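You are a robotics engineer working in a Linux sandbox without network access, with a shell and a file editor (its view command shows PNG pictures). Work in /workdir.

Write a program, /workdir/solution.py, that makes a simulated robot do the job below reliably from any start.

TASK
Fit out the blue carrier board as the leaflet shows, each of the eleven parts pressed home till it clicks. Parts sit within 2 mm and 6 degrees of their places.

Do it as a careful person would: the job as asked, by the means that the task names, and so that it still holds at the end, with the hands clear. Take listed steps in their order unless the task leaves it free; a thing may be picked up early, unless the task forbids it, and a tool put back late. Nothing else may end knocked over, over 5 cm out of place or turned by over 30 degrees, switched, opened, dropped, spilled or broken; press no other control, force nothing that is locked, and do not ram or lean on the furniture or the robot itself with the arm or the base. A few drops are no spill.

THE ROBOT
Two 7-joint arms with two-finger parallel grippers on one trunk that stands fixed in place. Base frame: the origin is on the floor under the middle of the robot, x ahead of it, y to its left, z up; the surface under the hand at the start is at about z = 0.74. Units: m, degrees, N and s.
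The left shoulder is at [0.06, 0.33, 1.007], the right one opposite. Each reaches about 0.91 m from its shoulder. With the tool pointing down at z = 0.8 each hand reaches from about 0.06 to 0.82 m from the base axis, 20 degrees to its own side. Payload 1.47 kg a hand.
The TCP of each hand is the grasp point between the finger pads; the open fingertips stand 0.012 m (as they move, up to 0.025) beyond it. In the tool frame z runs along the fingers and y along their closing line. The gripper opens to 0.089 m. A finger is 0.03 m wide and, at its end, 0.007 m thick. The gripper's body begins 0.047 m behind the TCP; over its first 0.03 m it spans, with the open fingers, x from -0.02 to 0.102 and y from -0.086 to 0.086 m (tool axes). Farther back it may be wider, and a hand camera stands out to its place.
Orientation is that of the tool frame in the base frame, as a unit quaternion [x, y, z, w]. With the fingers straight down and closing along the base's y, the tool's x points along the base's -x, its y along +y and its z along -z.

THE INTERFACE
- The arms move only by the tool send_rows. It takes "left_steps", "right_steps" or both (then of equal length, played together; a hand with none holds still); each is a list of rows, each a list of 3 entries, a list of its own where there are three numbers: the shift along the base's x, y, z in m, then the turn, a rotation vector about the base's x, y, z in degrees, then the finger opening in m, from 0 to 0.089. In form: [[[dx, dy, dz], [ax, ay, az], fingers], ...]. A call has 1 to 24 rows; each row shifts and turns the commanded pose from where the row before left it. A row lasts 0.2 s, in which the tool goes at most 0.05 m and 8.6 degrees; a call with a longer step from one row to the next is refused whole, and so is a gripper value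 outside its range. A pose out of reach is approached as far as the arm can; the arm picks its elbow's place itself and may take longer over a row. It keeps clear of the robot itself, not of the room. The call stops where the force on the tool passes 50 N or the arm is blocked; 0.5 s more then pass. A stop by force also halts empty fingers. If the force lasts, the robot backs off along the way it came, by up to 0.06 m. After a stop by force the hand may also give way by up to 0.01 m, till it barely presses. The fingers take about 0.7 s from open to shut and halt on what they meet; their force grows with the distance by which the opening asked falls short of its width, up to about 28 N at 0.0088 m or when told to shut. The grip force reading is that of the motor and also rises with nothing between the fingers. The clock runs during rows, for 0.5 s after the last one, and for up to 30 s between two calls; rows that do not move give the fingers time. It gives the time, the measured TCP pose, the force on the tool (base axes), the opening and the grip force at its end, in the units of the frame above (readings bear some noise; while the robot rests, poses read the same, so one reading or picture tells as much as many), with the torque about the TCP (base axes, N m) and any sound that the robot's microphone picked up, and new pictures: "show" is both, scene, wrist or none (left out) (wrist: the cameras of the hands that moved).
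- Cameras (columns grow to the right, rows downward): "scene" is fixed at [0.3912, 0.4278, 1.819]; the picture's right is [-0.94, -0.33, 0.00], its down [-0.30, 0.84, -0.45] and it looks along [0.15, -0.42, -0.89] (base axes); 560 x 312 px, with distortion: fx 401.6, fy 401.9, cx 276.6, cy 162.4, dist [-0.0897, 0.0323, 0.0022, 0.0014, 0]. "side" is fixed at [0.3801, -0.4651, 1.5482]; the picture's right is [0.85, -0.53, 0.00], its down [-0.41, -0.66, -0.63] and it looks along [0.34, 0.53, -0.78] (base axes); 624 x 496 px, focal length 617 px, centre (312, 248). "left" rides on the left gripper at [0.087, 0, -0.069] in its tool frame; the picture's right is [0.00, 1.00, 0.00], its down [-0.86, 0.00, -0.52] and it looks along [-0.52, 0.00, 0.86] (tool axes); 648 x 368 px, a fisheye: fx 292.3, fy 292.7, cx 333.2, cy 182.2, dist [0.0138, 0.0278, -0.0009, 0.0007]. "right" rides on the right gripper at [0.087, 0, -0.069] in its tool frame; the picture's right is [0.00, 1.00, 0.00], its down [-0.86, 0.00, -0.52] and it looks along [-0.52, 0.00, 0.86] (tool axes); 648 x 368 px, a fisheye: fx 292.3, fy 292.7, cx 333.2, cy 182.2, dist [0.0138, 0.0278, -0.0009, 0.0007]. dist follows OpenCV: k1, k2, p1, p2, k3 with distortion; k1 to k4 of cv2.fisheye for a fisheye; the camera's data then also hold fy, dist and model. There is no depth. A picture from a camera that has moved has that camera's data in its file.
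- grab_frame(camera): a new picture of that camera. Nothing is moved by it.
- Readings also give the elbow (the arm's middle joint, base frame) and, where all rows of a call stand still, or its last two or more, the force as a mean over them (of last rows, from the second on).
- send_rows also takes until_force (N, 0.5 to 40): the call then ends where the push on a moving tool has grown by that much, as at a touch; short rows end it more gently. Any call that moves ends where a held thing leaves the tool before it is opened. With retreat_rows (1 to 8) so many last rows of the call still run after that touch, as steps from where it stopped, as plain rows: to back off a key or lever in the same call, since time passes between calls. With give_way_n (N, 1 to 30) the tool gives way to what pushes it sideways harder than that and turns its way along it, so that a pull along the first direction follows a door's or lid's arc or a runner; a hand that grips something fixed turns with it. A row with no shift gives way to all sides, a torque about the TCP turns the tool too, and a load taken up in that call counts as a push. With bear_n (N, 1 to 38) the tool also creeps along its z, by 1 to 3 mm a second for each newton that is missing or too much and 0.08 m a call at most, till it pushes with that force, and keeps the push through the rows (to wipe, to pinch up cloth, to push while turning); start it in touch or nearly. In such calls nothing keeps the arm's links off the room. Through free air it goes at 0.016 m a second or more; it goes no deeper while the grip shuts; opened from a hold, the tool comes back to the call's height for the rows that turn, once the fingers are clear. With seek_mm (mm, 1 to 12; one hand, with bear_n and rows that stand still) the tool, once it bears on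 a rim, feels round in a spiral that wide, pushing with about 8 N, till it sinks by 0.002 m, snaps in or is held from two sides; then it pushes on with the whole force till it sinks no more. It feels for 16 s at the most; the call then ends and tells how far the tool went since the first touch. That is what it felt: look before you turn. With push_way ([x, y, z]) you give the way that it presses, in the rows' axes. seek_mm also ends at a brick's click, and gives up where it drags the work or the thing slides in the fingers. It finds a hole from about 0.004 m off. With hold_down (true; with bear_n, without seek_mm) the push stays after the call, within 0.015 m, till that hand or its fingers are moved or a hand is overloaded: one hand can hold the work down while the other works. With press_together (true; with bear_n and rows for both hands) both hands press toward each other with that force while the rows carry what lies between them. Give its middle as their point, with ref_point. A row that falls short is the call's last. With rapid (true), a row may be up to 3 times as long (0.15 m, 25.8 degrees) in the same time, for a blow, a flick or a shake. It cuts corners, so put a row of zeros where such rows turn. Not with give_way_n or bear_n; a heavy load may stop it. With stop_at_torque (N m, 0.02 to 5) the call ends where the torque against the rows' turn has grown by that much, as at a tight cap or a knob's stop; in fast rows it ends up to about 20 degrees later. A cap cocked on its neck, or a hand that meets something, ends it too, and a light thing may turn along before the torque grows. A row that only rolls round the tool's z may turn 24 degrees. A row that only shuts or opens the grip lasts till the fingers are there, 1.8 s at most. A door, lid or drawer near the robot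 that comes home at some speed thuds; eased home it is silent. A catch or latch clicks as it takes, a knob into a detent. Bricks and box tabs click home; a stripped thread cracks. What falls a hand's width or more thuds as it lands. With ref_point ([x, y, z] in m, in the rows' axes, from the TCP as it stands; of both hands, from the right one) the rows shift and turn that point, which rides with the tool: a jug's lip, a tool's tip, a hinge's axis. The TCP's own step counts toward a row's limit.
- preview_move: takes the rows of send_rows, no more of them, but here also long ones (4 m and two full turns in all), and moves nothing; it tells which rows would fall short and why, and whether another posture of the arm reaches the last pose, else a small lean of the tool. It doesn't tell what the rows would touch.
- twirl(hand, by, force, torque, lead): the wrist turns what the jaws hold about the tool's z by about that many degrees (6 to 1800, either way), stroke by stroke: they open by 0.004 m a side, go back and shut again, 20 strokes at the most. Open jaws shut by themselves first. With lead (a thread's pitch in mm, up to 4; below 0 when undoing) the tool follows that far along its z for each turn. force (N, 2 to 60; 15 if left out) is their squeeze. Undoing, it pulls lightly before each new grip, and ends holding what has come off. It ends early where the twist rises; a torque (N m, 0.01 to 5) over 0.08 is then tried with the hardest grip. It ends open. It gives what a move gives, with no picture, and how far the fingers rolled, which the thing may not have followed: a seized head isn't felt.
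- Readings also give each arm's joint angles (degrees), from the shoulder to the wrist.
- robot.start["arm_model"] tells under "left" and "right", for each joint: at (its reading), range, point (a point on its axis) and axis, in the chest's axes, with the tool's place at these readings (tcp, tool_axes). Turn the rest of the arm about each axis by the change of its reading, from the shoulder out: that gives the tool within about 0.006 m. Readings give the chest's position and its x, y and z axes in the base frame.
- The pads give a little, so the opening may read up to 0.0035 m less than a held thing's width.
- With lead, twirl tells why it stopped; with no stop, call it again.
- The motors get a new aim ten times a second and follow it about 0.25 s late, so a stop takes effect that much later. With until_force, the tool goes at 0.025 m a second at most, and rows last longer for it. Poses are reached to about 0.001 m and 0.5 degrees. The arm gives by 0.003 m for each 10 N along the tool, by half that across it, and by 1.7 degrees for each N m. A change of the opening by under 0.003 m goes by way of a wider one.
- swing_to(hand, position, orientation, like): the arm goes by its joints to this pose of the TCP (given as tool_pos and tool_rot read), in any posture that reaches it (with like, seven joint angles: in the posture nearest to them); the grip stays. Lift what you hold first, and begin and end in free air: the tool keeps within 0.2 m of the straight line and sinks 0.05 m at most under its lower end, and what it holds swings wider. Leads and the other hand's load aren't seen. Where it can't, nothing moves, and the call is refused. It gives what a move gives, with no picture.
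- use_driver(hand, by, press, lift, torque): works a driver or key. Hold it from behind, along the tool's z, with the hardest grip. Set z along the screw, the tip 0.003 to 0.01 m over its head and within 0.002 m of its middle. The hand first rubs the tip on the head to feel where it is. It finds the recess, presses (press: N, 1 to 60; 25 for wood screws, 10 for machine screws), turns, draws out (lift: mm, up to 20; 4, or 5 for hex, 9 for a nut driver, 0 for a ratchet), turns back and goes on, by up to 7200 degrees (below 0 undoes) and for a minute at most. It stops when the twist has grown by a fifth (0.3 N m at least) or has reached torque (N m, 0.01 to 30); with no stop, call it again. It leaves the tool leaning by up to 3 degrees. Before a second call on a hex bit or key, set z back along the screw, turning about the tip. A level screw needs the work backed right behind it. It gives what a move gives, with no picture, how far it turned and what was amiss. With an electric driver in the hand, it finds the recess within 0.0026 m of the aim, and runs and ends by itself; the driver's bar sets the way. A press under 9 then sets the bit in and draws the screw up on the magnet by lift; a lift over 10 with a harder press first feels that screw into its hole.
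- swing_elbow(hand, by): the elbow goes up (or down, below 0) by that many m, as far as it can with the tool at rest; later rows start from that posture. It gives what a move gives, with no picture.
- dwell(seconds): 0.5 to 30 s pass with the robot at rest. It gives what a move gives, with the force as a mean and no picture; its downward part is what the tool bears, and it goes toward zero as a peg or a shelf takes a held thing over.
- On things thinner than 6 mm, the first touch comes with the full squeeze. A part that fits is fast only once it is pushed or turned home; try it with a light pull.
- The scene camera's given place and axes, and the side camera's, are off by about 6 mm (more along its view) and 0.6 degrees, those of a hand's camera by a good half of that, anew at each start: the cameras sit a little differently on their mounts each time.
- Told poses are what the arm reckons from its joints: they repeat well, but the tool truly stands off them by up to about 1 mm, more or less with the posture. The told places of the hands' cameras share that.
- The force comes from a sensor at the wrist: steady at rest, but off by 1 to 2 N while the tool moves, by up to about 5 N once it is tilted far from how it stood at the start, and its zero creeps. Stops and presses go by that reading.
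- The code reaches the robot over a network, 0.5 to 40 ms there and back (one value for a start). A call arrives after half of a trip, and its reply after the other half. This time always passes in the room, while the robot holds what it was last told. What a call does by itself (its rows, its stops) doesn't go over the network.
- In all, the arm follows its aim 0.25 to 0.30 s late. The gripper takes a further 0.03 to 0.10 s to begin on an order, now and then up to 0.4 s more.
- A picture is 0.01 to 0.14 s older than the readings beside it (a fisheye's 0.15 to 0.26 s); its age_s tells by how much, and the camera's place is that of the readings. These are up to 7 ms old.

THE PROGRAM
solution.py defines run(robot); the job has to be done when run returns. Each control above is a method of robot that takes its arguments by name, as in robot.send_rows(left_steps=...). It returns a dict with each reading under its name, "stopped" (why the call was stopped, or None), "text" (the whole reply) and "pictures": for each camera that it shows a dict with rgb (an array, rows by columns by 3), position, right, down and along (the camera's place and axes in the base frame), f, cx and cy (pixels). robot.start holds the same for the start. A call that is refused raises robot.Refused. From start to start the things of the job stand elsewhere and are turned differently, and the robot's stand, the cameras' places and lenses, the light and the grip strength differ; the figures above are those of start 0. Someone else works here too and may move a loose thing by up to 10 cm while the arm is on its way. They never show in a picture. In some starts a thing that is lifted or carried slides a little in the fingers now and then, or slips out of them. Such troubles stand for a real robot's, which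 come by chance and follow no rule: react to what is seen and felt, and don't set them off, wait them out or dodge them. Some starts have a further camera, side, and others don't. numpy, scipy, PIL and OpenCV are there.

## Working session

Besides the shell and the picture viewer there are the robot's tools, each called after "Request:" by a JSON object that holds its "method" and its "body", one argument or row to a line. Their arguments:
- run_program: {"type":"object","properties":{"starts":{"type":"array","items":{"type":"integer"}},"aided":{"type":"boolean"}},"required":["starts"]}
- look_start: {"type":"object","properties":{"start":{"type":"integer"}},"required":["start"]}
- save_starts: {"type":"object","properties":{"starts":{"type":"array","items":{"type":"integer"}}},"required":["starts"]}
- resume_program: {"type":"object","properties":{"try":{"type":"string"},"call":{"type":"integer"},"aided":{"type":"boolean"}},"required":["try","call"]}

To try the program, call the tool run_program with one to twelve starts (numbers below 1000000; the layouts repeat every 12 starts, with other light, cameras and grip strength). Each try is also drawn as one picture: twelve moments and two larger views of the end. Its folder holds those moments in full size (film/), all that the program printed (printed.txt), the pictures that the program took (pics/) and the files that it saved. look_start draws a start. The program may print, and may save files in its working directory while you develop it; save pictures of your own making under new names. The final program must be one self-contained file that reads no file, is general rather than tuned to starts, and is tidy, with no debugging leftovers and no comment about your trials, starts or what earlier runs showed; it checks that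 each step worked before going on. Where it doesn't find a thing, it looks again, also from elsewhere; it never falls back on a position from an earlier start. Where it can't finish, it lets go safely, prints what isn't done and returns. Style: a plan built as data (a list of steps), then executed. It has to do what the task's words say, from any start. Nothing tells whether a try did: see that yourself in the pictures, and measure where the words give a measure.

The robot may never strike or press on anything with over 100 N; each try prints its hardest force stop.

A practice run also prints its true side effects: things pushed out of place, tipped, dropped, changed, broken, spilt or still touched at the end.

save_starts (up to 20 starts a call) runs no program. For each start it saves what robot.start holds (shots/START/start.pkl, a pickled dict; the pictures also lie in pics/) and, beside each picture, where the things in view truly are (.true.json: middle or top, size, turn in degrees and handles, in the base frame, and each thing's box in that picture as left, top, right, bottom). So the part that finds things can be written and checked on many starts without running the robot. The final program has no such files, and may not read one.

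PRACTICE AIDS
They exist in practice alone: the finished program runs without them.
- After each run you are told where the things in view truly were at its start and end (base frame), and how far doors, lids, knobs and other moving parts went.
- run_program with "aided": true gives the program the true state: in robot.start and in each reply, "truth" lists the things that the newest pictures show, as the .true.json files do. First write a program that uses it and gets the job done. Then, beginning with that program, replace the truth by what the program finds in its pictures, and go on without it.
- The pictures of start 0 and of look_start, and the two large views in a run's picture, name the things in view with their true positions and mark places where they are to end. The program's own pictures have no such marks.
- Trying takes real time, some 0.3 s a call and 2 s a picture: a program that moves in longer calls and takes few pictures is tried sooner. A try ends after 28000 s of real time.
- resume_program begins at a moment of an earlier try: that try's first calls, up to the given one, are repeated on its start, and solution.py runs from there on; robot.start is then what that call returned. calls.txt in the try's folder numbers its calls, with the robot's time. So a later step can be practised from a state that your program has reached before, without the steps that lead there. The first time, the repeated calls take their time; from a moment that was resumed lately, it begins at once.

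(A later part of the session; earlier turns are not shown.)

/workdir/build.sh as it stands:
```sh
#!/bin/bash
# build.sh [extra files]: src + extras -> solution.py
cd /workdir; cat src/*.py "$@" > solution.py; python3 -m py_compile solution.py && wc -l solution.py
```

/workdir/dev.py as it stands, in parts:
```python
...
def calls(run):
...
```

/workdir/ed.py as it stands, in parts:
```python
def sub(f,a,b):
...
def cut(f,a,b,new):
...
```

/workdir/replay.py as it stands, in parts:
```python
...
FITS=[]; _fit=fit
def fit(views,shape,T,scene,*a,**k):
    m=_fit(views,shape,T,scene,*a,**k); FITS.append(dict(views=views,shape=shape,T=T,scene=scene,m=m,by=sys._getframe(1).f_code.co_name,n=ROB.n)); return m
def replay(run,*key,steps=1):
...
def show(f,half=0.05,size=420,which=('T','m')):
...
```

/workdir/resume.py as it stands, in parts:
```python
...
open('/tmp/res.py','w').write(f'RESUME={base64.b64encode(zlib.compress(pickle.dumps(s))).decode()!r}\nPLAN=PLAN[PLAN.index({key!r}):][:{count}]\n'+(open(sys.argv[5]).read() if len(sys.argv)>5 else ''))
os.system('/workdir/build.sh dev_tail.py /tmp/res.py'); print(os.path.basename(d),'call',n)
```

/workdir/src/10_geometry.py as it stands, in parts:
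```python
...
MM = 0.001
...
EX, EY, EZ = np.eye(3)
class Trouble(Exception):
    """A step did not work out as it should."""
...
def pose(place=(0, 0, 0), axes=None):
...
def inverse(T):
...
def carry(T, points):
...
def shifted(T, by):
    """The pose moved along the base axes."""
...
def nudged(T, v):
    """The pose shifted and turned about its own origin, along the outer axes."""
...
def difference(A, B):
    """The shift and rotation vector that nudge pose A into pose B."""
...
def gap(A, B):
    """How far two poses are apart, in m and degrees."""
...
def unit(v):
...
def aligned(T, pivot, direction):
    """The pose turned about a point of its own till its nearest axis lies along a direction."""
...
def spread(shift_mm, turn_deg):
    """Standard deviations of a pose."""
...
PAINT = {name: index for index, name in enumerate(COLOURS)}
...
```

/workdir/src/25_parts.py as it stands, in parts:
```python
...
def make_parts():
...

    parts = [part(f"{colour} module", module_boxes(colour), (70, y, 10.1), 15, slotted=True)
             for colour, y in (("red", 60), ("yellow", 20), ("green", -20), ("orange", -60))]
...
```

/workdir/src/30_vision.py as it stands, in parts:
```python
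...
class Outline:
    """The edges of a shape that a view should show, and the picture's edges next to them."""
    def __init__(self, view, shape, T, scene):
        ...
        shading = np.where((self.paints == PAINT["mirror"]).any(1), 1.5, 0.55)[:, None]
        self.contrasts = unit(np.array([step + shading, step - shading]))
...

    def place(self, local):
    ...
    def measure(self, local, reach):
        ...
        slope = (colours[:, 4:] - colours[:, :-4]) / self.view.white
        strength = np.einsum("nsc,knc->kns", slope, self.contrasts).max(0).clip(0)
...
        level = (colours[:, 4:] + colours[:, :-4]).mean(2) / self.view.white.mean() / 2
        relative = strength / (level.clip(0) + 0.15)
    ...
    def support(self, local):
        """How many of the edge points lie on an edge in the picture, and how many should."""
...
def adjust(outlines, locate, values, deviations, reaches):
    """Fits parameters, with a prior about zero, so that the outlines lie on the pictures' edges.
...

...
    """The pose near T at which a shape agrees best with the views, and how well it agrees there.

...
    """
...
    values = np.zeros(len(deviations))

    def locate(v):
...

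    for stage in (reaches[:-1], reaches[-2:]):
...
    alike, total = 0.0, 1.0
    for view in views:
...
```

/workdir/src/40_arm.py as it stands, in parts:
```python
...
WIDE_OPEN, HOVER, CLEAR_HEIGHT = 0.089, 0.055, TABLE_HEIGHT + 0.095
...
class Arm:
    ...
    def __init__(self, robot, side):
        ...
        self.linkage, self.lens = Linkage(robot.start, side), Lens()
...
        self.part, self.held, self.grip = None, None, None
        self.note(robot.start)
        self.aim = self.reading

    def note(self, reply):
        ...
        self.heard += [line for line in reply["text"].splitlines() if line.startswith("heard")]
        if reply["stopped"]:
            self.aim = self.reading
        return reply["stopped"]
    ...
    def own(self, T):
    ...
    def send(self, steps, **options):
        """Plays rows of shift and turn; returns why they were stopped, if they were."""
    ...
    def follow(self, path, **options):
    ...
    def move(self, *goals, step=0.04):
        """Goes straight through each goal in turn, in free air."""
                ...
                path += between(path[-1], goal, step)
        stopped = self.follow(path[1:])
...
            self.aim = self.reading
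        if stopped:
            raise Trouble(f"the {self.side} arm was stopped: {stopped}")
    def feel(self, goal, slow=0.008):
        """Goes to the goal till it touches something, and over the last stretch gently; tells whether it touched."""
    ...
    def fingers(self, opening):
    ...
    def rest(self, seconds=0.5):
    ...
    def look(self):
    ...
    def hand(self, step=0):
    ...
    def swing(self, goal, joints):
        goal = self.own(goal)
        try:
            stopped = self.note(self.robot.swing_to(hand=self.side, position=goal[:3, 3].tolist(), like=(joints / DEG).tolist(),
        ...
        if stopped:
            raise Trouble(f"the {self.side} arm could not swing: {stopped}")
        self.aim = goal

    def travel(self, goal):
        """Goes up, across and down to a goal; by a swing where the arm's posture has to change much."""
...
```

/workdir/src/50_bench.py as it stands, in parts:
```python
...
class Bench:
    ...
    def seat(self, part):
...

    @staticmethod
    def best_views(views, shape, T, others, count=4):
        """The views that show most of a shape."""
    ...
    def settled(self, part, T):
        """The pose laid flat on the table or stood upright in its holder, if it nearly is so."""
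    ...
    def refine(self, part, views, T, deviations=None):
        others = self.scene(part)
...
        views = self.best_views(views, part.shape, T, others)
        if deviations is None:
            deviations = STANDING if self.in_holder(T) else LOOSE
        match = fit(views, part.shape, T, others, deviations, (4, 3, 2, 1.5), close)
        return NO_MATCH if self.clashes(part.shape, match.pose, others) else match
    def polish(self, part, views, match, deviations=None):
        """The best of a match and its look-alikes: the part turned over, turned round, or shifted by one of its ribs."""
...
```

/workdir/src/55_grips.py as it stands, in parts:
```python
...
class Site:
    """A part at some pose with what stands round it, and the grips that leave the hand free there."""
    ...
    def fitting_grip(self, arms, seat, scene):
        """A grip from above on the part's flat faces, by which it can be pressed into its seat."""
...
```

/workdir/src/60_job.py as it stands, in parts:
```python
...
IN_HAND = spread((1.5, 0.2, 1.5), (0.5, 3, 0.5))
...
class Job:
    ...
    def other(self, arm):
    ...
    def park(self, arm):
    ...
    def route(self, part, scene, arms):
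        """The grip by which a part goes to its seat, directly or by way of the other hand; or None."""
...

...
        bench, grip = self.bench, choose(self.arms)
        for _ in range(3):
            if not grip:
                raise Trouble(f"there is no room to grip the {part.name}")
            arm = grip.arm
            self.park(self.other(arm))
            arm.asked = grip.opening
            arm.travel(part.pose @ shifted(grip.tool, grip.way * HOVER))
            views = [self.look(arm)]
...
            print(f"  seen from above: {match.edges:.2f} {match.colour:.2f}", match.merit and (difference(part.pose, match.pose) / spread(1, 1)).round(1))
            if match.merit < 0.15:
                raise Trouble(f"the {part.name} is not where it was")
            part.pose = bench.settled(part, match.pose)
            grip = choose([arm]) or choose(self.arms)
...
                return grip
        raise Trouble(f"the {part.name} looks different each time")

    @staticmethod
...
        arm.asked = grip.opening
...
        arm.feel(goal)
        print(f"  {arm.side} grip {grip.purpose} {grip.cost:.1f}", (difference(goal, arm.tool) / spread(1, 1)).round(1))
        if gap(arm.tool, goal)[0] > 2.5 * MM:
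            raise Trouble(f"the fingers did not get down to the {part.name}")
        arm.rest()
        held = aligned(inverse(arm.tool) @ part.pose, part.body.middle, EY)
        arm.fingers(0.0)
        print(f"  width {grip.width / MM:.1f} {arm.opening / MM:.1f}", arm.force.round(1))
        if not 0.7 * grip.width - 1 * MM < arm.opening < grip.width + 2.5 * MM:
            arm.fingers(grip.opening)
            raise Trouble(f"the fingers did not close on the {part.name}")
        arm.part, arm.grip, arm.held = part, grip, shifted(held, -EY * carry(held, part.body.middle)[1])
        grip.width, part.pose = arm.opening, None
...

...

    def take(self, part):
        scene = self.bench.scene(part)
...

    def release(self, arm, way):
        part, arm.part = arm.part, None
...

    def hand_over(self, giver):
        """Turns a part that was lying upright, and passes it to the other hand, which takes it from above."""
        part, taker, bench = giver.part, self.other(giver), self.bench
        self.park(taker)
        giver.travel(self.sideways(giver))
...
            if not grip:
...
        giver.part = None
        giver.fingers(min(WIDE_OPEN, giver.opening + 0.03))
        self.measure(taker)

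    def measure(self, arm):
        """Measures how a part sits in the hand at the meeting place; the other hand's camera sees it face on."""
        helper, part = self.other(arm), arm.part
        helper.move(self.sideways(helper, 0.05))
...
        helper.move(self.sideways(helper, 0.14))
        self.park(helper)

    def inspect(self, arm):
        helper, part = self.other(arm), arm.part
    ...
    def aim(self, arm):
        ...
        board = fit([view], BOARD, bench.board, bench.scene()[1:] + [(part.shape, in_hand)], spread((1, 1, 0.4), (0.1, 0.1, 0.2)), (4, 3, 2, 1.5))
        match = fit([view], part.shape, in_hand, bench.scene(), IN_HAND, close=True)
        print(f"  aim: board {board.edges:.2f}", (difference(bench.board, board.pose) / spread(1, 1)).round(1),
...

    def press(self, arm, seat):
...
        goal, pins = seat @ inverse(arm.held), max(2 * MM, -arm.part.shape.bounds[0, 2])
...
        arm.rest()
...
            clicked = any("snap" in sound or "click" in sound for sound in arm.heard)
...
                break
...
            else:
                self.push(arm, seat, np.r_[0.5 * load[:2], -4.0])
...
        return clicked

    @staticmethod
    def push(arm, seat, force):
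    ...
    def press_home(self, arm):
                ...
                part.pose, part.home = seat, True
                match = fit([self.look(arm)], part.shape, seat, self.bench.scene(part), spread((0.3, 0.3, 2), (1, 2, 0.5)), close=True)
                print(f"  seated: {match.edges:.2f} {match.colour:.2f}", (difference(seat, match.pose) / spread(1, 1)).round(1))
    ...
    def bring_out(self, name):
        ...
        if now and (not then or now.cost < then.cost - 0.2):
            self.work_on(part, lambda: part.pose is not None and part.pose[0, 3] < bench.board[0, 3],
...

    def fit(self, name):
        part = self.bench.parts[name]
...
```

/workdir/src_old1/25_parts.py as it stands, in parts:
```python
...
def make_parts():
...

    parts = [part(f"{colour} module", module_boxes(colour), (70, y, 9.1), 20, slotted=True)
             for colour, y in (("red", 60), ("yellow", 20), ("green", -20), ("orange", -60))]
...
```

View /workdir/v/a.png

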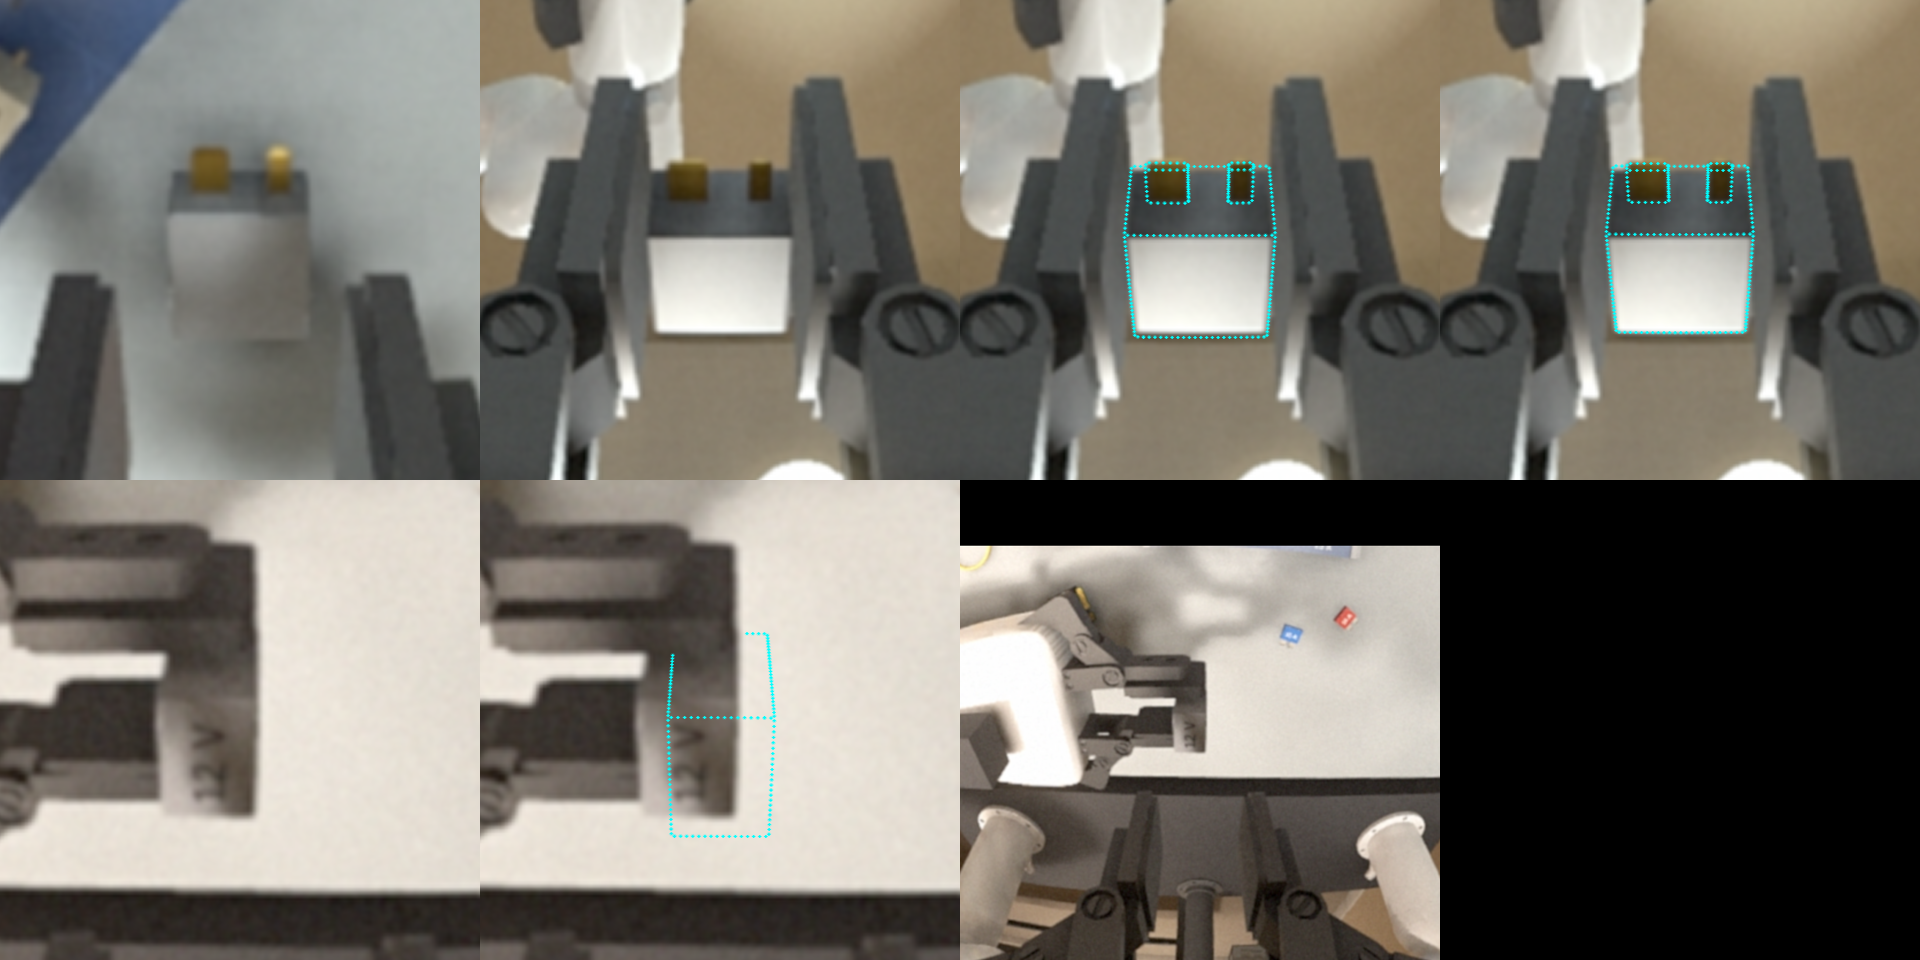

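```bash
cd /workdir && python3 - <<'EOF'
exec(open('/workdir/ed.py').read())
# --- vision: apparent-size slack, unknown backdrop
cut('30_vision.py','def fit(views','    found, due = sum','''def fit(views, shape, T, scene, deviations, reaches=(5, 3, 2, 1.5), close=False):
    """The pose near T at which a shape agrees best with the views, and how well it agrees there.

    In close views blur changes the apparent size more than distance does, so there the size is left free.
    """
    cameras = [inverse(view.camera) for view in views]
    sights = [unit(carry(camera @ T, shape.middle)) for camera in cameras]
    deviations = np.r_[deviations, [10 * MM] * len(views) * close]
    values = np.zeros(len(deviations))

    def locate(v):
        poses = [camera @ nudged(T, v[:6]) for camera in cameras]
        return [shifted(local, sight * back) for local, sight, back in zip(poses, sights, v[6:])] if close else poses

    for stage in (reaches[:-1], reaches[-2:]):
        outlines = [Outline(view, shape, nudged(T, values[:6]), view.scene + scene) for view in views]
        values = adjust(outlines, locate, values, deviations, stage)
''')
sub('30_vision.py','''    found, due = sum((outline.support(camera @ T) for outline, camera in zip(outlines, cameras)), np.zeros(2))
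''','''    found, due = sum((outline.support(local) for outline, local in zip(outlines, locate(values))), np.zeros(2))
    T = nudged(T, values[:6])
''')
sub('30_vision.py','''        self.contrasts = unit(np.array([step + shading, step - shading]))
''','''        self.contrasts = unit(np.array([step + shading, step - shading]))
        self.against_room = (self.paints == PAINT["table"]).any(1) & (view.told[2, 2] > 0)
''')
sub('30_vision.py','''.max(0).clip(0)
''','''.max(0).clip(0)
        strength[self.against_room] = np.linalg.norm(slope[self.against_room], axis=2)
''')
sub('50_bench.py','''        views = self.best_views(views, part.shape, T, others)
        if dev''','''        close = len(views) == 1
        views = self.best_views(views, part.shape, T, others)
        if dev''')
sub('50_bench.py','deviations, (4, 3, 2, 1.5))','deviations, (4, 3, 2, 1.5), close)')
# --- arm: keep the aim under load
sub('40_arm.py','''        if reply["stopped"] or np.any(np.array(gap(self.aim, self.reading)) > (1.6 * MM, 1.0)):
''','''        if reply["stopped"]:
''')
sub('40_arm.py','self.offsets, self.aim, self.asked, self.heard = [np.zeros(3)], pose(), WIDE_OPEN, []','self.offsets, self.asked, self.heard = [np.zeros(3)], WIDE_OPEN, []')
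sub('40_arm.py','''        self.note(robot.start)
''','''        self.note(robot.start)
        self.aim = self.reading
''')
sub('40_arm.py','''        stopped = self.follow(path[1:])
''','''        stopped = self.follow(path[1:])
        if np.any(np.array(gap(self.aim, self.reading)) > (2.5 * MM, 1.5)):
            self.aim = self.reading
''')
sub('40_arm.py','''        self.aim = goal = self.own(goal)
''','''        goal = self.own(goal)
''')
sub('40_arm.py','''could not swing: {stopped}")
''','''could not swing: {stopped}")
        self.aim = goal
''')
# --- job
cut('60_job.py','    def hand_over(self','    def inspect(self','''    def hand_over(self, giver):
        """Turns a part that was lying upright, and passes it to the other hand, which takes it from above."""
        part, taker, bench = giver.part, self.other(giver), self.bench
        self.park(taker)
        giver.travel(self.sideways(giver))
        views, scene = [self.look(giver)], bench.scene(part) + [(giver.hand(2), giver.tool)]
        T = views[0].tool @ giver.held
        for _ in range(2):
            grip = Site(part, T, scene, bench.table).fitting_grip([taker], bench.seat(part), scene)
            if not grip:
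                raise Trouble(f"the {part.name} sits too deep in the fingers to be handed over")
            if len(views) == 1:
                taker.asked = grip.opening
                taker.travel(T @ shifted(grip.tool, grip.way * 0.04))
                views.append(self.look(taker))
                match = fit(views, part.shape, T, [], spread((1, 2, 2), (8, 0.5, 0.5)), (8, 5, 3, 2, 1.5), close=True)
                print(f"  in the giving hand: {match.edges:.2f} {match.colour:.2f}", (difference(T, match.pose) / spread(1, 1)).round(1))
                T = match.pose if match.edges > 0.2 else T
        part.pose = T
        self.close_on(part, grip)
        giver.part = None
        giver.fingers(min(WIDE_OPEN, giver.opening + 0.03))
        self.measure(taker)

    def measure(self, arm):
        """Measures how a part sits in the hand at the meeting place; the other hand's camera sees it face on."""
        helper, part = self.other(arm), arm.part
        helper.move(self.sideways(helper, 0.05))
        view, T = self.look(helper), arm.tool @ arm.held
        match = fit([view], part.shape, T, [], spread((2, 0.1, 2), (0.3, 4, 0.3)), (8, 5, 3, 2, 1.5), close=True)
        print(f"  face on: {match.edges:.2f} {match.colour:.2f}", (difference(T, match.pose) / spread(1, 1)).round(1))
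        if match.edges > 0.25:
            arm.held = inverse(arm.tool) @ match.pose
        helper.move(self.sideways(helper, 0.14))
        self.park(helper)

''')
cut('60_job.py','    def grasp(self','    def take(self','''    def approach(self, part, choose):
        """Brings a hand over a part for the grip that choose(arms) gives, and checks that grip against a look from there."""
        bench, grip = self.bench, choose(self.arms)
        for _ in range(3):
            if not grip:
                raise Trouble(f"there is no room to grip the {part.name}")
            arm = grip.arm
            self.park(self.other(arm))
            arm.asked = grip.opening
            arm.travel(part.pose @ shifted(grip.tool, grip.way * HOVER))
            views = [self.look(arm)]
            match = bench.refine(part, views, part.pose)
            match = bench.polish(part, views, match) if match.merit else match
            print(f"  seen from above: {match.edges:.2f} {match.colour:.2f}", match.merit and (difference(part.pose, match.pose) / spread(1, 1)).round(1))
            if match.merit < 0.15:
                raise Trouble(f"the {part.name} is not where it was")
            part.pose = bench.settled(part, match.pose)
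            grip = choose([arm]) or choose(self.arms)
            if grip and grip.arm is arm and gap(arm.tool, part.pose @ grip.tool)[1] < 20:
                return grip
        raise Trouble(f"the {part.name} looks different each time")

    @staticmethod
    def close_on(part, grip):
        """Feels its way down to a grip and shuts the fingers; gives the way back up."""
        arm, goal, way = grip.arm, part.pose @ grip.tool, part.pose[:3, :3] @ grip.way
        arm.asked = grip.opening
        arm.move(shifted(goal, way * 0.04))
        arm.feel(goal)
        print(f"  {arm.side} grip {grip.purpose} {grip.cost:.1f}", (difference(goal, arm.tool) / spread(1, 1)).round(1))
        if gap(arm.tool, goal)[0] > 2.5 * MM:
            raise Trouble(f"the fingers did not get down to the {part.name}")
        arm.rest()
        held = aligned(inverse(arm.tool) @ part.pose, part.body.middle, EY)
        arm.fingers(0.0)
        print(f"  width {grip.width / MM:.1f} {arm.opening / MM:.1f}", arm.force.round(1))
        if not 0.7 * grip.width - 1 * MM < arm.opening < grip.width + 2.5 * MM:
            arm.fingers(grip.opening)
            raise Trouble(f"the fingers did not close on the {part.name}")
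        arm.part, arm.grip, arm.held = part, grip, shifted(held, -EY * carry(held, part.body.middle)[1])
        grip.width, part.pose = arm.opening, None
        return way

''')
cut('60_job.py','    def take(self','    def release(self','''    def lift(self, part, choose):
        grip = self.approach(part, choose)
        way = self.close_on(part, grip)
        grip.arm.move(shifted(grip.arm.tool, way * 0.012), shifted(grip.arm.tool, way * 0.05), step=0.012)

    def take(self, part):
        scene = self.bench.scene(part)
        self.lift(part, lambda arms: self.route(part, scene, arms) or self.any_grip(part, scene, arms))

''')
cut('60_job.py','            def fetch(_):','    def fit(self','''            self.work_on(part, lambda: part.pose is not None and part.pose[0, 3] < bench.board[0, 3],
                         lambda _: self.lift(part, lambda arms: self.any_grip(part, bench.scene(part), arms)))

''')
sub('60_job.py','bench.scene(), IN_HAND)','bench.scene(), IN_HAND, close=True)')
sub('60_job.py','spread((0.3, 0.3, 2), (1, 2, 0.5)))','spread((0.3, 0.3, 2), (1, 2, 0.5)), close=True)')
cut('60_job.py','    def press(self','    @staticmethod\n    def push','''    def press(self, arm, seat):
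        """Lowers the held part onto its seat and presses, a few newtons at a time; tells whether it clicked."""
        goal, pins = seat @ inverse(arm.held), max(2 * MM, -arm.part.shape.bounds[0, 2])
        arm.move(shifted(goal, EZ * (pins + 0.004)), step=0.004)
        arm.rest()
        unloaded, touched, arm.heard = arm.force, None, []
        for _ in range(22):
            load, left = arm.force - unloaded, difference(arm.tool, goal)
            print("    ", load.round(1), (-left / spread(1, 1)).round(1), arm.heard, round(arm.opening / MM, 1))
            clicked = any("snap" in sound or "click" in sound for sound in arm.heard)
            if touched is None and load[2] > 1.5:
                touched = left[2]
            on_rim = touched is not None and load[2] > 18 and left[2] - touched < 1.5 * MM
            if clicked or on_rim or load[2] > 34 or left[2] > 0.005:
                break
            if touched is None:
                arm.send([np.r_[0.7 * left[:2], -1.5 * MM, 0, 0, 0], np.zeros(6), np.zeros(6)])
            else:
                self.push(arm, seat, np.r_[0.5 * load[:2], -4.0])
        self.push(arm, seat, (load - EZ).clip([-9, -9, 0], None))
        return clicked

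''')
sub('25_parts.py','(70, y, 9.1)','(70, y, 10.1)')
EOF
sed -i 's/^def fit(views,shape,T,scene,\*a,\*\*k):/def fit(views,shape,T,scene,*a,**k):/' replay.py
python3 resume.py 014 fit relay; grep -n "^5[89][0-9] \|^60[0-9] " runs/014_start8/calls.txt | head -3; wc -l runs/014_start8/calls.txt
```

```text
1642 solution.py
014_start8 call 544
580:580 703.8 s send_rows
581:581 704.7 s send_rows
582:582 705.7 s dwell
651 runs/014_start8/calls.txt
```

```bash
cd /workdir && python3 - <<'EOF'
s=open('resume.py').read()
s=s.replace("os.system(","""f=open(d+'/calls.pkl','rb'); k=-1
try:
    while True: k+=isinstance(pickle.load(f)[2],dict)
except Exception: pass
n+=len(open(d+'/calls.txt').read().splitlines())-k
os.system(""")
open('resume.py','w').write(s)
EOF
python3 resume.py 014 fit relay; sed -n 596,602p runs/014_start8/calls.txt
```

```text
1642 solution.py
014_start8 call 599
596 723.8 s send_rows
597 724.7 s send_rows
598 725.7 s dwell
599 725.7 s grab_frame
600 726.6 s send_rows
601 728.5 s swing_to
602 732.2 s send_rows
```

Request:
{"method": "resume_program", "body": {
  "try": "014_start8",
  "call": 599,
  "aided": true
}}

```text
start 8: the program ran to its end; ended at 979 s after 189 calls; force stops 0; side effects: cb fuse1 is still touched; picture: runs/015_start8/film.png
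truly, at the start (base frame, m): red node module middle [0.717, 0.103, 0.77], turned -90.0 degrees; yellow node module middle [0.622, 0.145, 0.77], turned -90.0 degrees; green node module middle [0.717, 0.145, 0.77], turned -90.0 degrees; orange node module middle [0.622, 0.103, 0.77], turned -90.0 degrees; clock card middle [0.637, -0.192, 0.765], turned -98.0 degrees; purple radio stick middle [0.631, -0.233, 0.767], turned -98.0 degrees; power module middle [0.416, 0.126, 0.746], turned -17.0 degrees; grey relay middle [0.437, 0.025, 0.748], turned 132.0 degrees; red fuse middle [0.411, -0.141, 0.743], turned 59.0 degrees; blue fuse middle [0.387, -0.084, 0.743], turned -14.0 degrees; copper chip cooler middle [0.383, 0.049, 0.749], turned -21.0 degrees; yellow deck middle [0.527, -0.33, 0.757], turned -93.0 degrees; card holder middle [0.594, -0.207, 0.747], turned -98.0 degrees; yellow patch lead middle [0.53, 0.233, 0.743]; red patch lead middle [0.529, 0.317, 0.743]; yellow patch plug middle [0.621, 0.254, 0.746], turned -90.0 degrees
truly, at the end (base frame, m): red node module middle [0.657, 0.02, 0.787], turned -90.0 degrees; yellow node module middle [0.657, -0.02, 0.787], turned -90.0 degrees; green node module middle [0.657, -0.06, 0.786], turned -90.0 degrees; orange node module middle [0.657, -0.099, 0.787], turned -90.0 degrees; clock card middle [0.539, -0.06, 0.781], turned -90.0 degrees; purple radio stick middle [0.54, -0.1, 0.783], turned -90.0 degrees; power module middle [0.503, 0.02, 0.782], turned -90.0 degrees; grey relay middle [0.495, -0.02, 0.78], turned -90.0 degrees; red fuse middle [0.411, -0.141, 0.743], turned 59.0 degrees; blue fuse middle [0.337, -0.373, 0.955], turned 124.0 degrees; copper chip cooler middle [0.537, -0.014,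 0.771], turned -90.0 degrees; yellow deck middle [0.527, -0.33, 0.757], turned -93.0 degrees; blue patch lead middle [0.529, 0.402, 0.743]; red patch lead middle [0.529, 0.317, 0.743]; green deck middle [0.527, -0.482, 0.757], turned -92.0 degrees; green patch lead middle [0.529, 0.488, 0.743]
[ 0.6  0.3  5.8 -0.   0.2 -0.3] [] 15.7
     [ 1.4 -0.5 11. ] [ 1.   0.2  4.7 -0.1  0.1 -0.2] [] 15.7
     [ 0.8 -1.1 13.6] [ 0.8  0.2  3.9 -0.1  0.1 -0.3] [] 15.7
     [ 1.7 -1.1 15.4] [ 0.6  0.3  3.4 -0.2 -0.1 -0.2] [] 15.7
     [ 3.5 -2.7 12.2] [ 0.8  0.1 -0.1  0.1  0.1 -0.1] ['heard: snap'] 15.7
  seated: 0.63 0.76 [ 0.   0.2 -0.6  0.6 -1.   0.2]
fit power module
  [call 86 t 840 real 146]
  seen from above: 0.57 0.60 [ 0.2 -0.2 -0.1  0.  -2.3 -1. ]
  right grip hand_over 0.5 [-0.4  0.2  0.1 -0.2 -0.2 -0.1]
  width 42.0 42.0 [0.6 0.4 0.3]
  in the giving hand: 0.49 0.31 [-0.1  0.2 -1.2  0.1  0.5  0.7]
  left grip press_home 0.4 [-0.2  0.2 -0.8 -0.1 -0.  -0.2]
  width 11.5 12.0 [ 0.2 -1.1 -0.3]
  face on: 0.58 0.47 [ 0.   0.  -0.3 -0.   0.   0.1]
  aim: board 0.67 [-0.4 -0.1  0.1 -0.  -0.1  0.1] part 0.48 0.11 [-0.2 -0.3 -0.1  0.7  0.2 -0.2]
  face on: 0.44 0.43 [ 0.7 -0.   0.5 -0.  -0.3 -0. ]
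  aim: board 0.68 [-0.3 -0.   0.3 -0.1 -0.   0. ] part 0.49 0.09 [ 0.4 -0.3 -0.5  0.8 -1.2 -0.2]
     [0. 0. 0.] [ 0.2 -0.3 10.9  0.1  0.  -0.3] [] 12.0
     [-0.1 -0.2 -0.2] [-0.  -0.2  9.9  0.2  0.  -0.3] [] 12.0
     [0.3 1.4 0.5] [ 0.5  0.2  8.   0.3 -0.1 -0.2] [] 12.0
     [1.1 1.4 0.9] [-0.2  0.6  7.5  0.3 -0.2 -0.2] [] 12.0
     [-0.7  2.8  3.4] [ 0.1  0.3  6.4  0.4  0.  -0.2] [] 12.0
     [0.5 2.2 6.4] [ 0.2  0.6  5.7  0.2  0.2 -0. ] [] 12.0
     [-0.1  1.5  8.8] [ 0.1  0.7  5.3  0.1  0.  -0. ] [] 12.0
     [ 1.5  0.7 10.8] [ 0.3  0.2  5.6  0.4  0.  -0. ] [] 12.0
     [ 0.7  0.5 13.7] [ 0.5  0.4  4.1  0.2 -0.1 -0. ] [] 12.0
     [ 2.5 -1.  12.6] [ 0.4  0.6  1.3 -0.1 -0.2 -0. ] ['heard: snap'] 12.0
  seated: 0.41 0.42 [-0.   0.   0.7 -0.4  0.5 -0.1]
fit blue fuse
  [call 149 t 922 real 244]
  seen from above: 0.03 0.29 [ 0.9  0.3  0.1 -0.6  0.5  1.2]
the blue fuse is not where it was
blue fuse: 0.44 [ 0.4566 -0.0636  0.7424]
  seen from above: 0.75 0.84 [ -0.5  -0.1  -0.1 173.3 -44.2   3.5]
  right grip hand_over 2.0 [ 0.1  0.6 -0.2 -0.1  0.1 -0.2]
  width 18.3 18.5 [ 0.5  0.7 -0.1]
REFUSED swing_to it found no way there; nothing moved
the right arm could not swing: it found no way there; nothing moved
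REFUSED swing_to it found no way there; nothing moved
the right arm could not swing: it found no way there; nothing moved
REFUSED swing_to it found no way there; nothing moved
the right arm could not swing: it found no way there; nothing moved
Not finished: the right arm could not swing: it found no way there; nothing moved. Still to fit: blue fuse, red fuse
```

```bash
cd /workdir && sed 's/  */ /g' runs/015_start8/printed.txt | head -24; python3 - <<'EOF'
exec(open('/workdir/dev.py').read())
for run in ('008','014','015'):
  C=calls(run); last=C[0][2]
  for i,c in enumerate(C):
    if c[0]=='swing_to' and (run!='014' or i>500 or i<60):
        s=c[1]['hand']; print(run,i,s,np.round(last[s+'_tool_pos'],2),np.round(last[s+'_joint angles']).astype(int),'->',np.round(c[1]['position'],2),np.round(c[1]['like']).astype(int), np.round(c[2][s+'_joint angles']).astype(int) if isinstance(c[2],dict) else 'REFUSED', round(c[2]['t']-last['t'],1) if isinstance(c[2],dict) else '')
    if isinstance(c[2],dict) and 'left_tool_pos' in c[2]: last=c[2]
print(C[0][2]['arm_model']['right']['range'],C[0][2]['arm_model']['left']['range'])
EOF
```

```text
fit relay
 [call 0 t 0 real 0]
 seen from above: 0.57 0.85 [ 0.3 -0.2 -0.1 -0.6 -0.3 0.7]
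 left grip hand_over 1.6 [ 1.5 1.3 18.5 0.3 -0. -0.3]
the fingers did not get down to the relay
relay: 0.43 [0.4425 0.0188 0.7472]
 seen from above: 0.61 0.93 [ 0.2 -0.6 -0.2 0.9 0.7 0.9]
 right grip hand_over 1.6 [ 0.1 -0.3 -0.4 0. -0. 0. ]
 width 22.6 23.2 [0.4 0.3 0.3]
 in the giving hand: 0.58 0.59 [-0.1 -0.6 -0.3 -0. 0.9 0.3]
 left grip press_home 0.9 [-0. -0.5 -0.2 -0.2 -0.1 0.1]
 width 15.6 15.7 [0.2 0.3 0.1]
 face on: 0.63 0.30 [ 1. -0. 0.2 0. 0.1 -0. ]
 aim: board 0.66 [-0.5 -0.1 0.4 0. -0. 0. ] part 0.43 0.35 [ 0.1 0.1 -0.1 -0.1 1.4 0.1]
 face on: 0.60 0.38 [ 0.9 0. -0.3 0. 0.7 0. ]
 aim: board 0.66 [-0.6 -0. 0.4 -0. -0. 0. ] part 0.40 0.45 [-0.6 -0. 0.4 0.1 0.9 -0.1]
 [0. 0. 0.] [ 0.1 -0.1 10.8 -0. 0. -0.2] [] 15.7
 [ 0. -0.2 -0.1] [-0. -0.4 9.7 -0. 0. -0.2] [] 15.7
 [0.1 0. 0. ] [ 0.1 0.1 7.9 -0. 0. -0.2] [] 15.7
 [-0.2 0.5 1.9] [ 0.2 0.1 7.4 0.1 0.1 -0.2] [] 15.7
 [ 1.2 -0.1 3.9] [ 0.1 0.3 6.3 -0.1 0. -0.2] [] 15.7
 [ 0.7 -0.2 6.9] [-0. 0.4 6.2 -0.1 -0.1 -0.2] [] 15.7
 [ 0.8 -1.5 9.7] [ 0.6 0.3 5.8 -0. 0.2 -0.3] [] 15.7
 [ 1.4 -0.5 11. ] [ 1. 0.2 4.7 -0.1 0.1 -0.2] [] 15.7
008 1 right [ 0.47 -0.23  0.99] [  81  -21  -60  123  -20   69 -150] -> [ 0.33 -0.36  0.98] [  0 -41  -5 150  -3  72 -93] [  1 -41  -6 150  -4  72 -92] 2.4
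008 2 left [0.47 0.26 1.02] [  84  -32  -60  120  -28   79 -146] -> [0.62 0.1  0.88] [25 31 -3 90  2 59 21] [24 31 -3 90  2 59 21] 4.0
008 55 left [ 0.65 -0.08  0.87] [35 69 -1 25  1 86 34] -> [0.4  0.25 0.98] [ 18 -24  -4 138  -2  66  15] [ 18 -24  -4 138  -2  66  15] 3.0
008 56 right [ 0.33 -0.36  0.98] [  1 -41  -6 150  -4  72 -92] -> [ 0.4  -0.15  0.83] [ 58  -2 -30 145  -1  37 150] [ 46  -1 -18 144  -1  37 150] 5.4
008 63 right [ 0.4  -0.15  0.87] [ 45  -7 -17 143  -3  44 151] -> [ 0.4  -0.02  0.87] [ 20  24  -9 142 102  91  15] [ 18  24  -8 142 102  90  15] 4.1
008 67 left [0.4  0.25 0.98] [ 18 -24  -4 138  -2  66  15] -> [ 0.4  -0.    0.99] [-46  -3  89 113   3  67  42] [-46  -3  89 113   4  67  41] 2.6
014 2 left [0.33 0.36 0.98] [ 11 -42 -14 149 -10  73 124] -> [0.66 0.1  0.86] [20 40  1 79 -1 61 21] [20 40  2 79 -1 61 21] 2.9
014 16 right [ 0.33 -0.36  0.98] [ 11 -43 -14 150 -10  72 124] -> [ 0.4  -0.18  0.95] [ 17  12 -36 143  76 104  24] [ 16  12 -35 143  76 105  24] 2.7
014 23 right [ 0.4  -0.16  0.95] [ 18  11 -33 145  79 102  24] -> [ 0.33 -0.36  0.98] [ -6 -41   0 150   0  71  24] [ -6 -41  -1 150   0  72  24] 2.3
014 55 right [ 0.33 -0.36  0.98] [ -6 -41  -1 150   0  72  24] -> [ 0.4  -0.19  0.95] [ 17  12 -36 143  76 104  24] [ 17  12 -36 143  76 105  24] 2.3
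014 514 left [0.33 0.36 0.98] [ -6 -41   0 150   0  71  24] -> [0.4  0.18 0.95] [ 18  12 -37 143  76 104  24] [ 16  12 -35 143  76 104  24] 2.2
014 521 left [0.4  0.16 0.95] [ 18  11 -33 145  79 102  24] -> [0.33 0.36 0.98] [ -6 -41   0 150   0  72  24] [ -6 -42   0 150   0  71  24] 2.3
014 546 right [ 0.54 -0.06  0.87] [ 20  21  10 106  -4  54  32] -> [ 0.33 -0.36  0.98] [ -6 -41   0 150   0  71  24] [ -6 -41  -1 150   0  71  23] 1.9
014 557 left [0.45 0.02 0.9 ] [ 20  10  20 117  -4  54  -9] -> [0.4  0.02 0.98] [-32   4  44 147  98  82  30] [-28   3  39 146  99  82  30] 3.3
014 571 right [ 0.33 -0.36  0.98] [-11 -41   3 150   2  71  51] -> [0.4 0.  1. ] [ 54   4 -13 105   7  76  39] [ 44   4  -3 105   6  76  39] 3.0
014 595 left [0.4  0.02 0.97] [-28   4  39 147  99  82  30] -> [0.33 0.36 0.98] [-11 -41   4 150   3  72  21] [-11 -41   4 150   3  71  21] 2.6
015 2 right [ 0.54 -0.06  0.87] [ 20  21  10 106  -4  54  32] -> [ 0.33 -0.36  0.98] [ -6 -41   0 150   0  71  24] [ -6 -41  -1 150   0  71  24] 1.9
015 12 left [0.45 0.01 0.87] [ 21  13  19 119  -6  49  -7] -> [0.43 0.02 0.88] [  47    9   -7  122    1   49 -141] [  45    9   -5  122    1   49 -141] 3.3
015 15 left [0.43 0.02 0.88] [  45    9   -5  122    1   49 -140] -> [0.44 0.01 0.88] [ 46  12  -6 118   2  50 -51] [ 45  12  -5 118   2  50 -51] 2.6
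015 18 left [0.44 0.01 0.88] [ 45  12  -5 118   2  50 -51] -> [0.46 0.02 0.88] [ 34  12   4 117  -1  50  39] [ 36  13   2 117  -1  50  39] 2.5
015 21 left [0.46 0.02 0.87] [ 36  13   2 117  -1  50  38] -> [0.44 0.03 0.88] [ 31   9   7 121  -1  49 129] [ 34  10   4 122  -1  49 129] 2.5
015 25 right [ 0.33 -0.36  0.98] [ -6 -41  -1 150   0  71  24] -> [0.45 0.01 0.87] [ 42  15   0 114   0  50  93] [ 42  15   0 114   0  50  93] 2.1
015 35 right [0.45 0.01 0.9 ] [ 41  13   0 113   0  55  92] -> [ 0.4  -0.03  0.98] [-29   3  40 147  99  82  30] [-25   3  36 147  99  83  30] 2.7
015 39 left [0.33 0.36 0.98] [  9 -42 -12 150  -8  72 122] -> [ 0.39 -0.01  0.98] [  44   -4    4  120   -7   59 -129] [  46   -4    2  120   -7   59 -129] 6.1
015 53 right [ 0.4  -0.17  0.98] [-39   4  24 146  76  96  30] -> [ 0.33 -0.36  0.98] [-11 -41   4 150   3  72  21] [-11 -41   3 150   3  71  20] 2.2
015 54 left [ 0.39 -0.01  0.94] [  46   -1    2  124   -6   53 -128] -> [ 0.51 -0.02  0.89] [39 27 -3 91  7 68 33] [39 28 -4 91  7 68 33] 3.9
015 59 right [ 0.33 -0.36  0.98] [-11 -41   3 150   3  71  20] -> [ 0.4  -0.19  0.95] [ 17  12 -36 143  76 104  24] [ 16  13 -36 143  76 105  24] 2.1
015 66 right [ 0.4  -0.17  0.95] [ 18  11 -34 144  79 102  24] -> [ 0.33 -0.36  0.98] [ -6 -41   0 150   0  71  24] [ -6 -41  -1 150   0  71  24] 2.3
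015 88 left [ 0.5  -0.02  0.87] [38 28 -2 95  6 64 34] -> [0.33 0.36 0.98] [ -6 -41   0 150   0  72  24] [ -6 -41   0 150   0  71  24] 2.3
015 89 right [ 0.33 -0.36  0.98] [ -6 -41  -1 150   0  71  24] -> [0.42 0.13 0.87] [ 53  26  -1  98   0  55 123] [ 52  26   0  98   0  55 123] 3.4
015 99 right [0.42 0.13 0.9 ] [ 53  24  -1  96   0  60 124] -> [ 0.4  -0.03  0.98] [-29   3  40 147  99  82  30] [-23   3  34 147  99  83  30] 3.0
015 103 left [0.33 0.36 0.98] [ -6 -41   0 150   0  71  24] -> [ 0.4  -0.01  0.97] [  44    2    1  115    0   64 -135] [  37    2    8  115   -1   64 -135] 4.0
015 117 right [ 0.4  -0.17  0.98] [-39   4  24 146  76  96  30] -> [ 0.33 -0.36  0.98] [-11 -41   4 150   3  72  21] [-11 -41   3 150   2  72  21] 2.2
015 118 left [ 0.4  -0.01  0.93] [  37    4    8  119   -1   57 -134] -> [0.5  0.02 0.89] [ 42  18  -7 107   3  55  33] [ 43  18  -9 107   4  55  32] 4.0
015 123 right [ 0.33 -0.36  0.98] [-11 -41   3 150   2  72  21] -> [ 0.4  -0.19  0.95] [ 17  12 -36 143  76 104  24] [ 15  13 -34 143  76 105  24] 2.2
015 130 right [ 0.4  -0.17  0.95] [ 18  11 -34 144  79 102  24] -> [ 0.33 -0.36  0.98] [ -6 -41   0 150   0  71  24] [ -6 -41  -1 150   0  71  24] 2.3
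015 151 left [0.5  0.02 0.87] [ 41  20  -7 108   3  53  33] -> [ 0.37 -0.08  0.87] [  53   15    0  114    0   50 -141] [  48   15    5  115   -2   50 -140] 4.1
015 159 right [ 0.33 -0.36  0.98] [ -6 -41  -1 150   0  71  24] -> [ 0.37 -0.08  0.88] [  42   -6   -4  140   -1   46 -141] [  41   -6   -2  140    0   46 -142] 4.0
015 163 right [ 0.37 -0.08  0.88] [  41   -6   -2  140    0   46 -142] -> [ 0.38 -0.07  0.88] [ 41  -3  -2 136   0  46 -51] [ 36  -3   3 136   0  47 -52] 2.6
015 166 right [ 0.38 -0.07  0.88] [ 36  -3   3 136   0  47 -52] -> [ 0.4  -0.08  0.88] [ 29  -3   8 136   0  47  36] [ 31  -3   5 136   1  46  36] 2.4
015 169 right [ 0.4  -0.08  0.88] [ 31  -3   5 136   1  46  36] -> [ 0.38 -0.1   0.88] [ 36  -6   0 140   0  46 126] [ 35  -6   1 140   0  46 126] 2.5
015 172 right [ 0.38 -0.1   0.88] [ 35  -6   1 140   0  46 126] -> [ 0.45 -0.06  0.86] [  41    9   -7  126    1   46 -132] [  35    9    0  126    0   45 -131] 7.5
015 182 right [ 0.45 -0.06  0.9 ] [  38    4   -3  123    0   52 -131] -> [ 0.4  -0.03  0.98] [-29   3  40 147  99  82  30] REFUSED 
015 185 right [ 0.45 -0.06  0.9 ] [  38    5   -3  123    0   52 -131] -> [ 0.4  -0.03  0.98] [-29   3  40 147  99  82  30] REFUSED 
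015 188 right [ 0.45 -0.06  0.9 ] [  38    5   -3  123    0   52 -131] -> [ 0.4  -0.03  0.98] [-29   3  40 147  99  82  30] REFUSED 
[[-175.0, 175.0], [-116.0, 118.0], [-175.0, 175.0], [-3.0, 181.0], [-175.0, 175.0], [-95.0, 178.0], [-175.0, 175.0]] [[-175.0, 175.0], [-116.0, 118.0], [-175.0, 175.0], [-3.0, 181.0], [-175.0, 175.0], [-95.0, 178.0], [-175.0, 175.0]]
```

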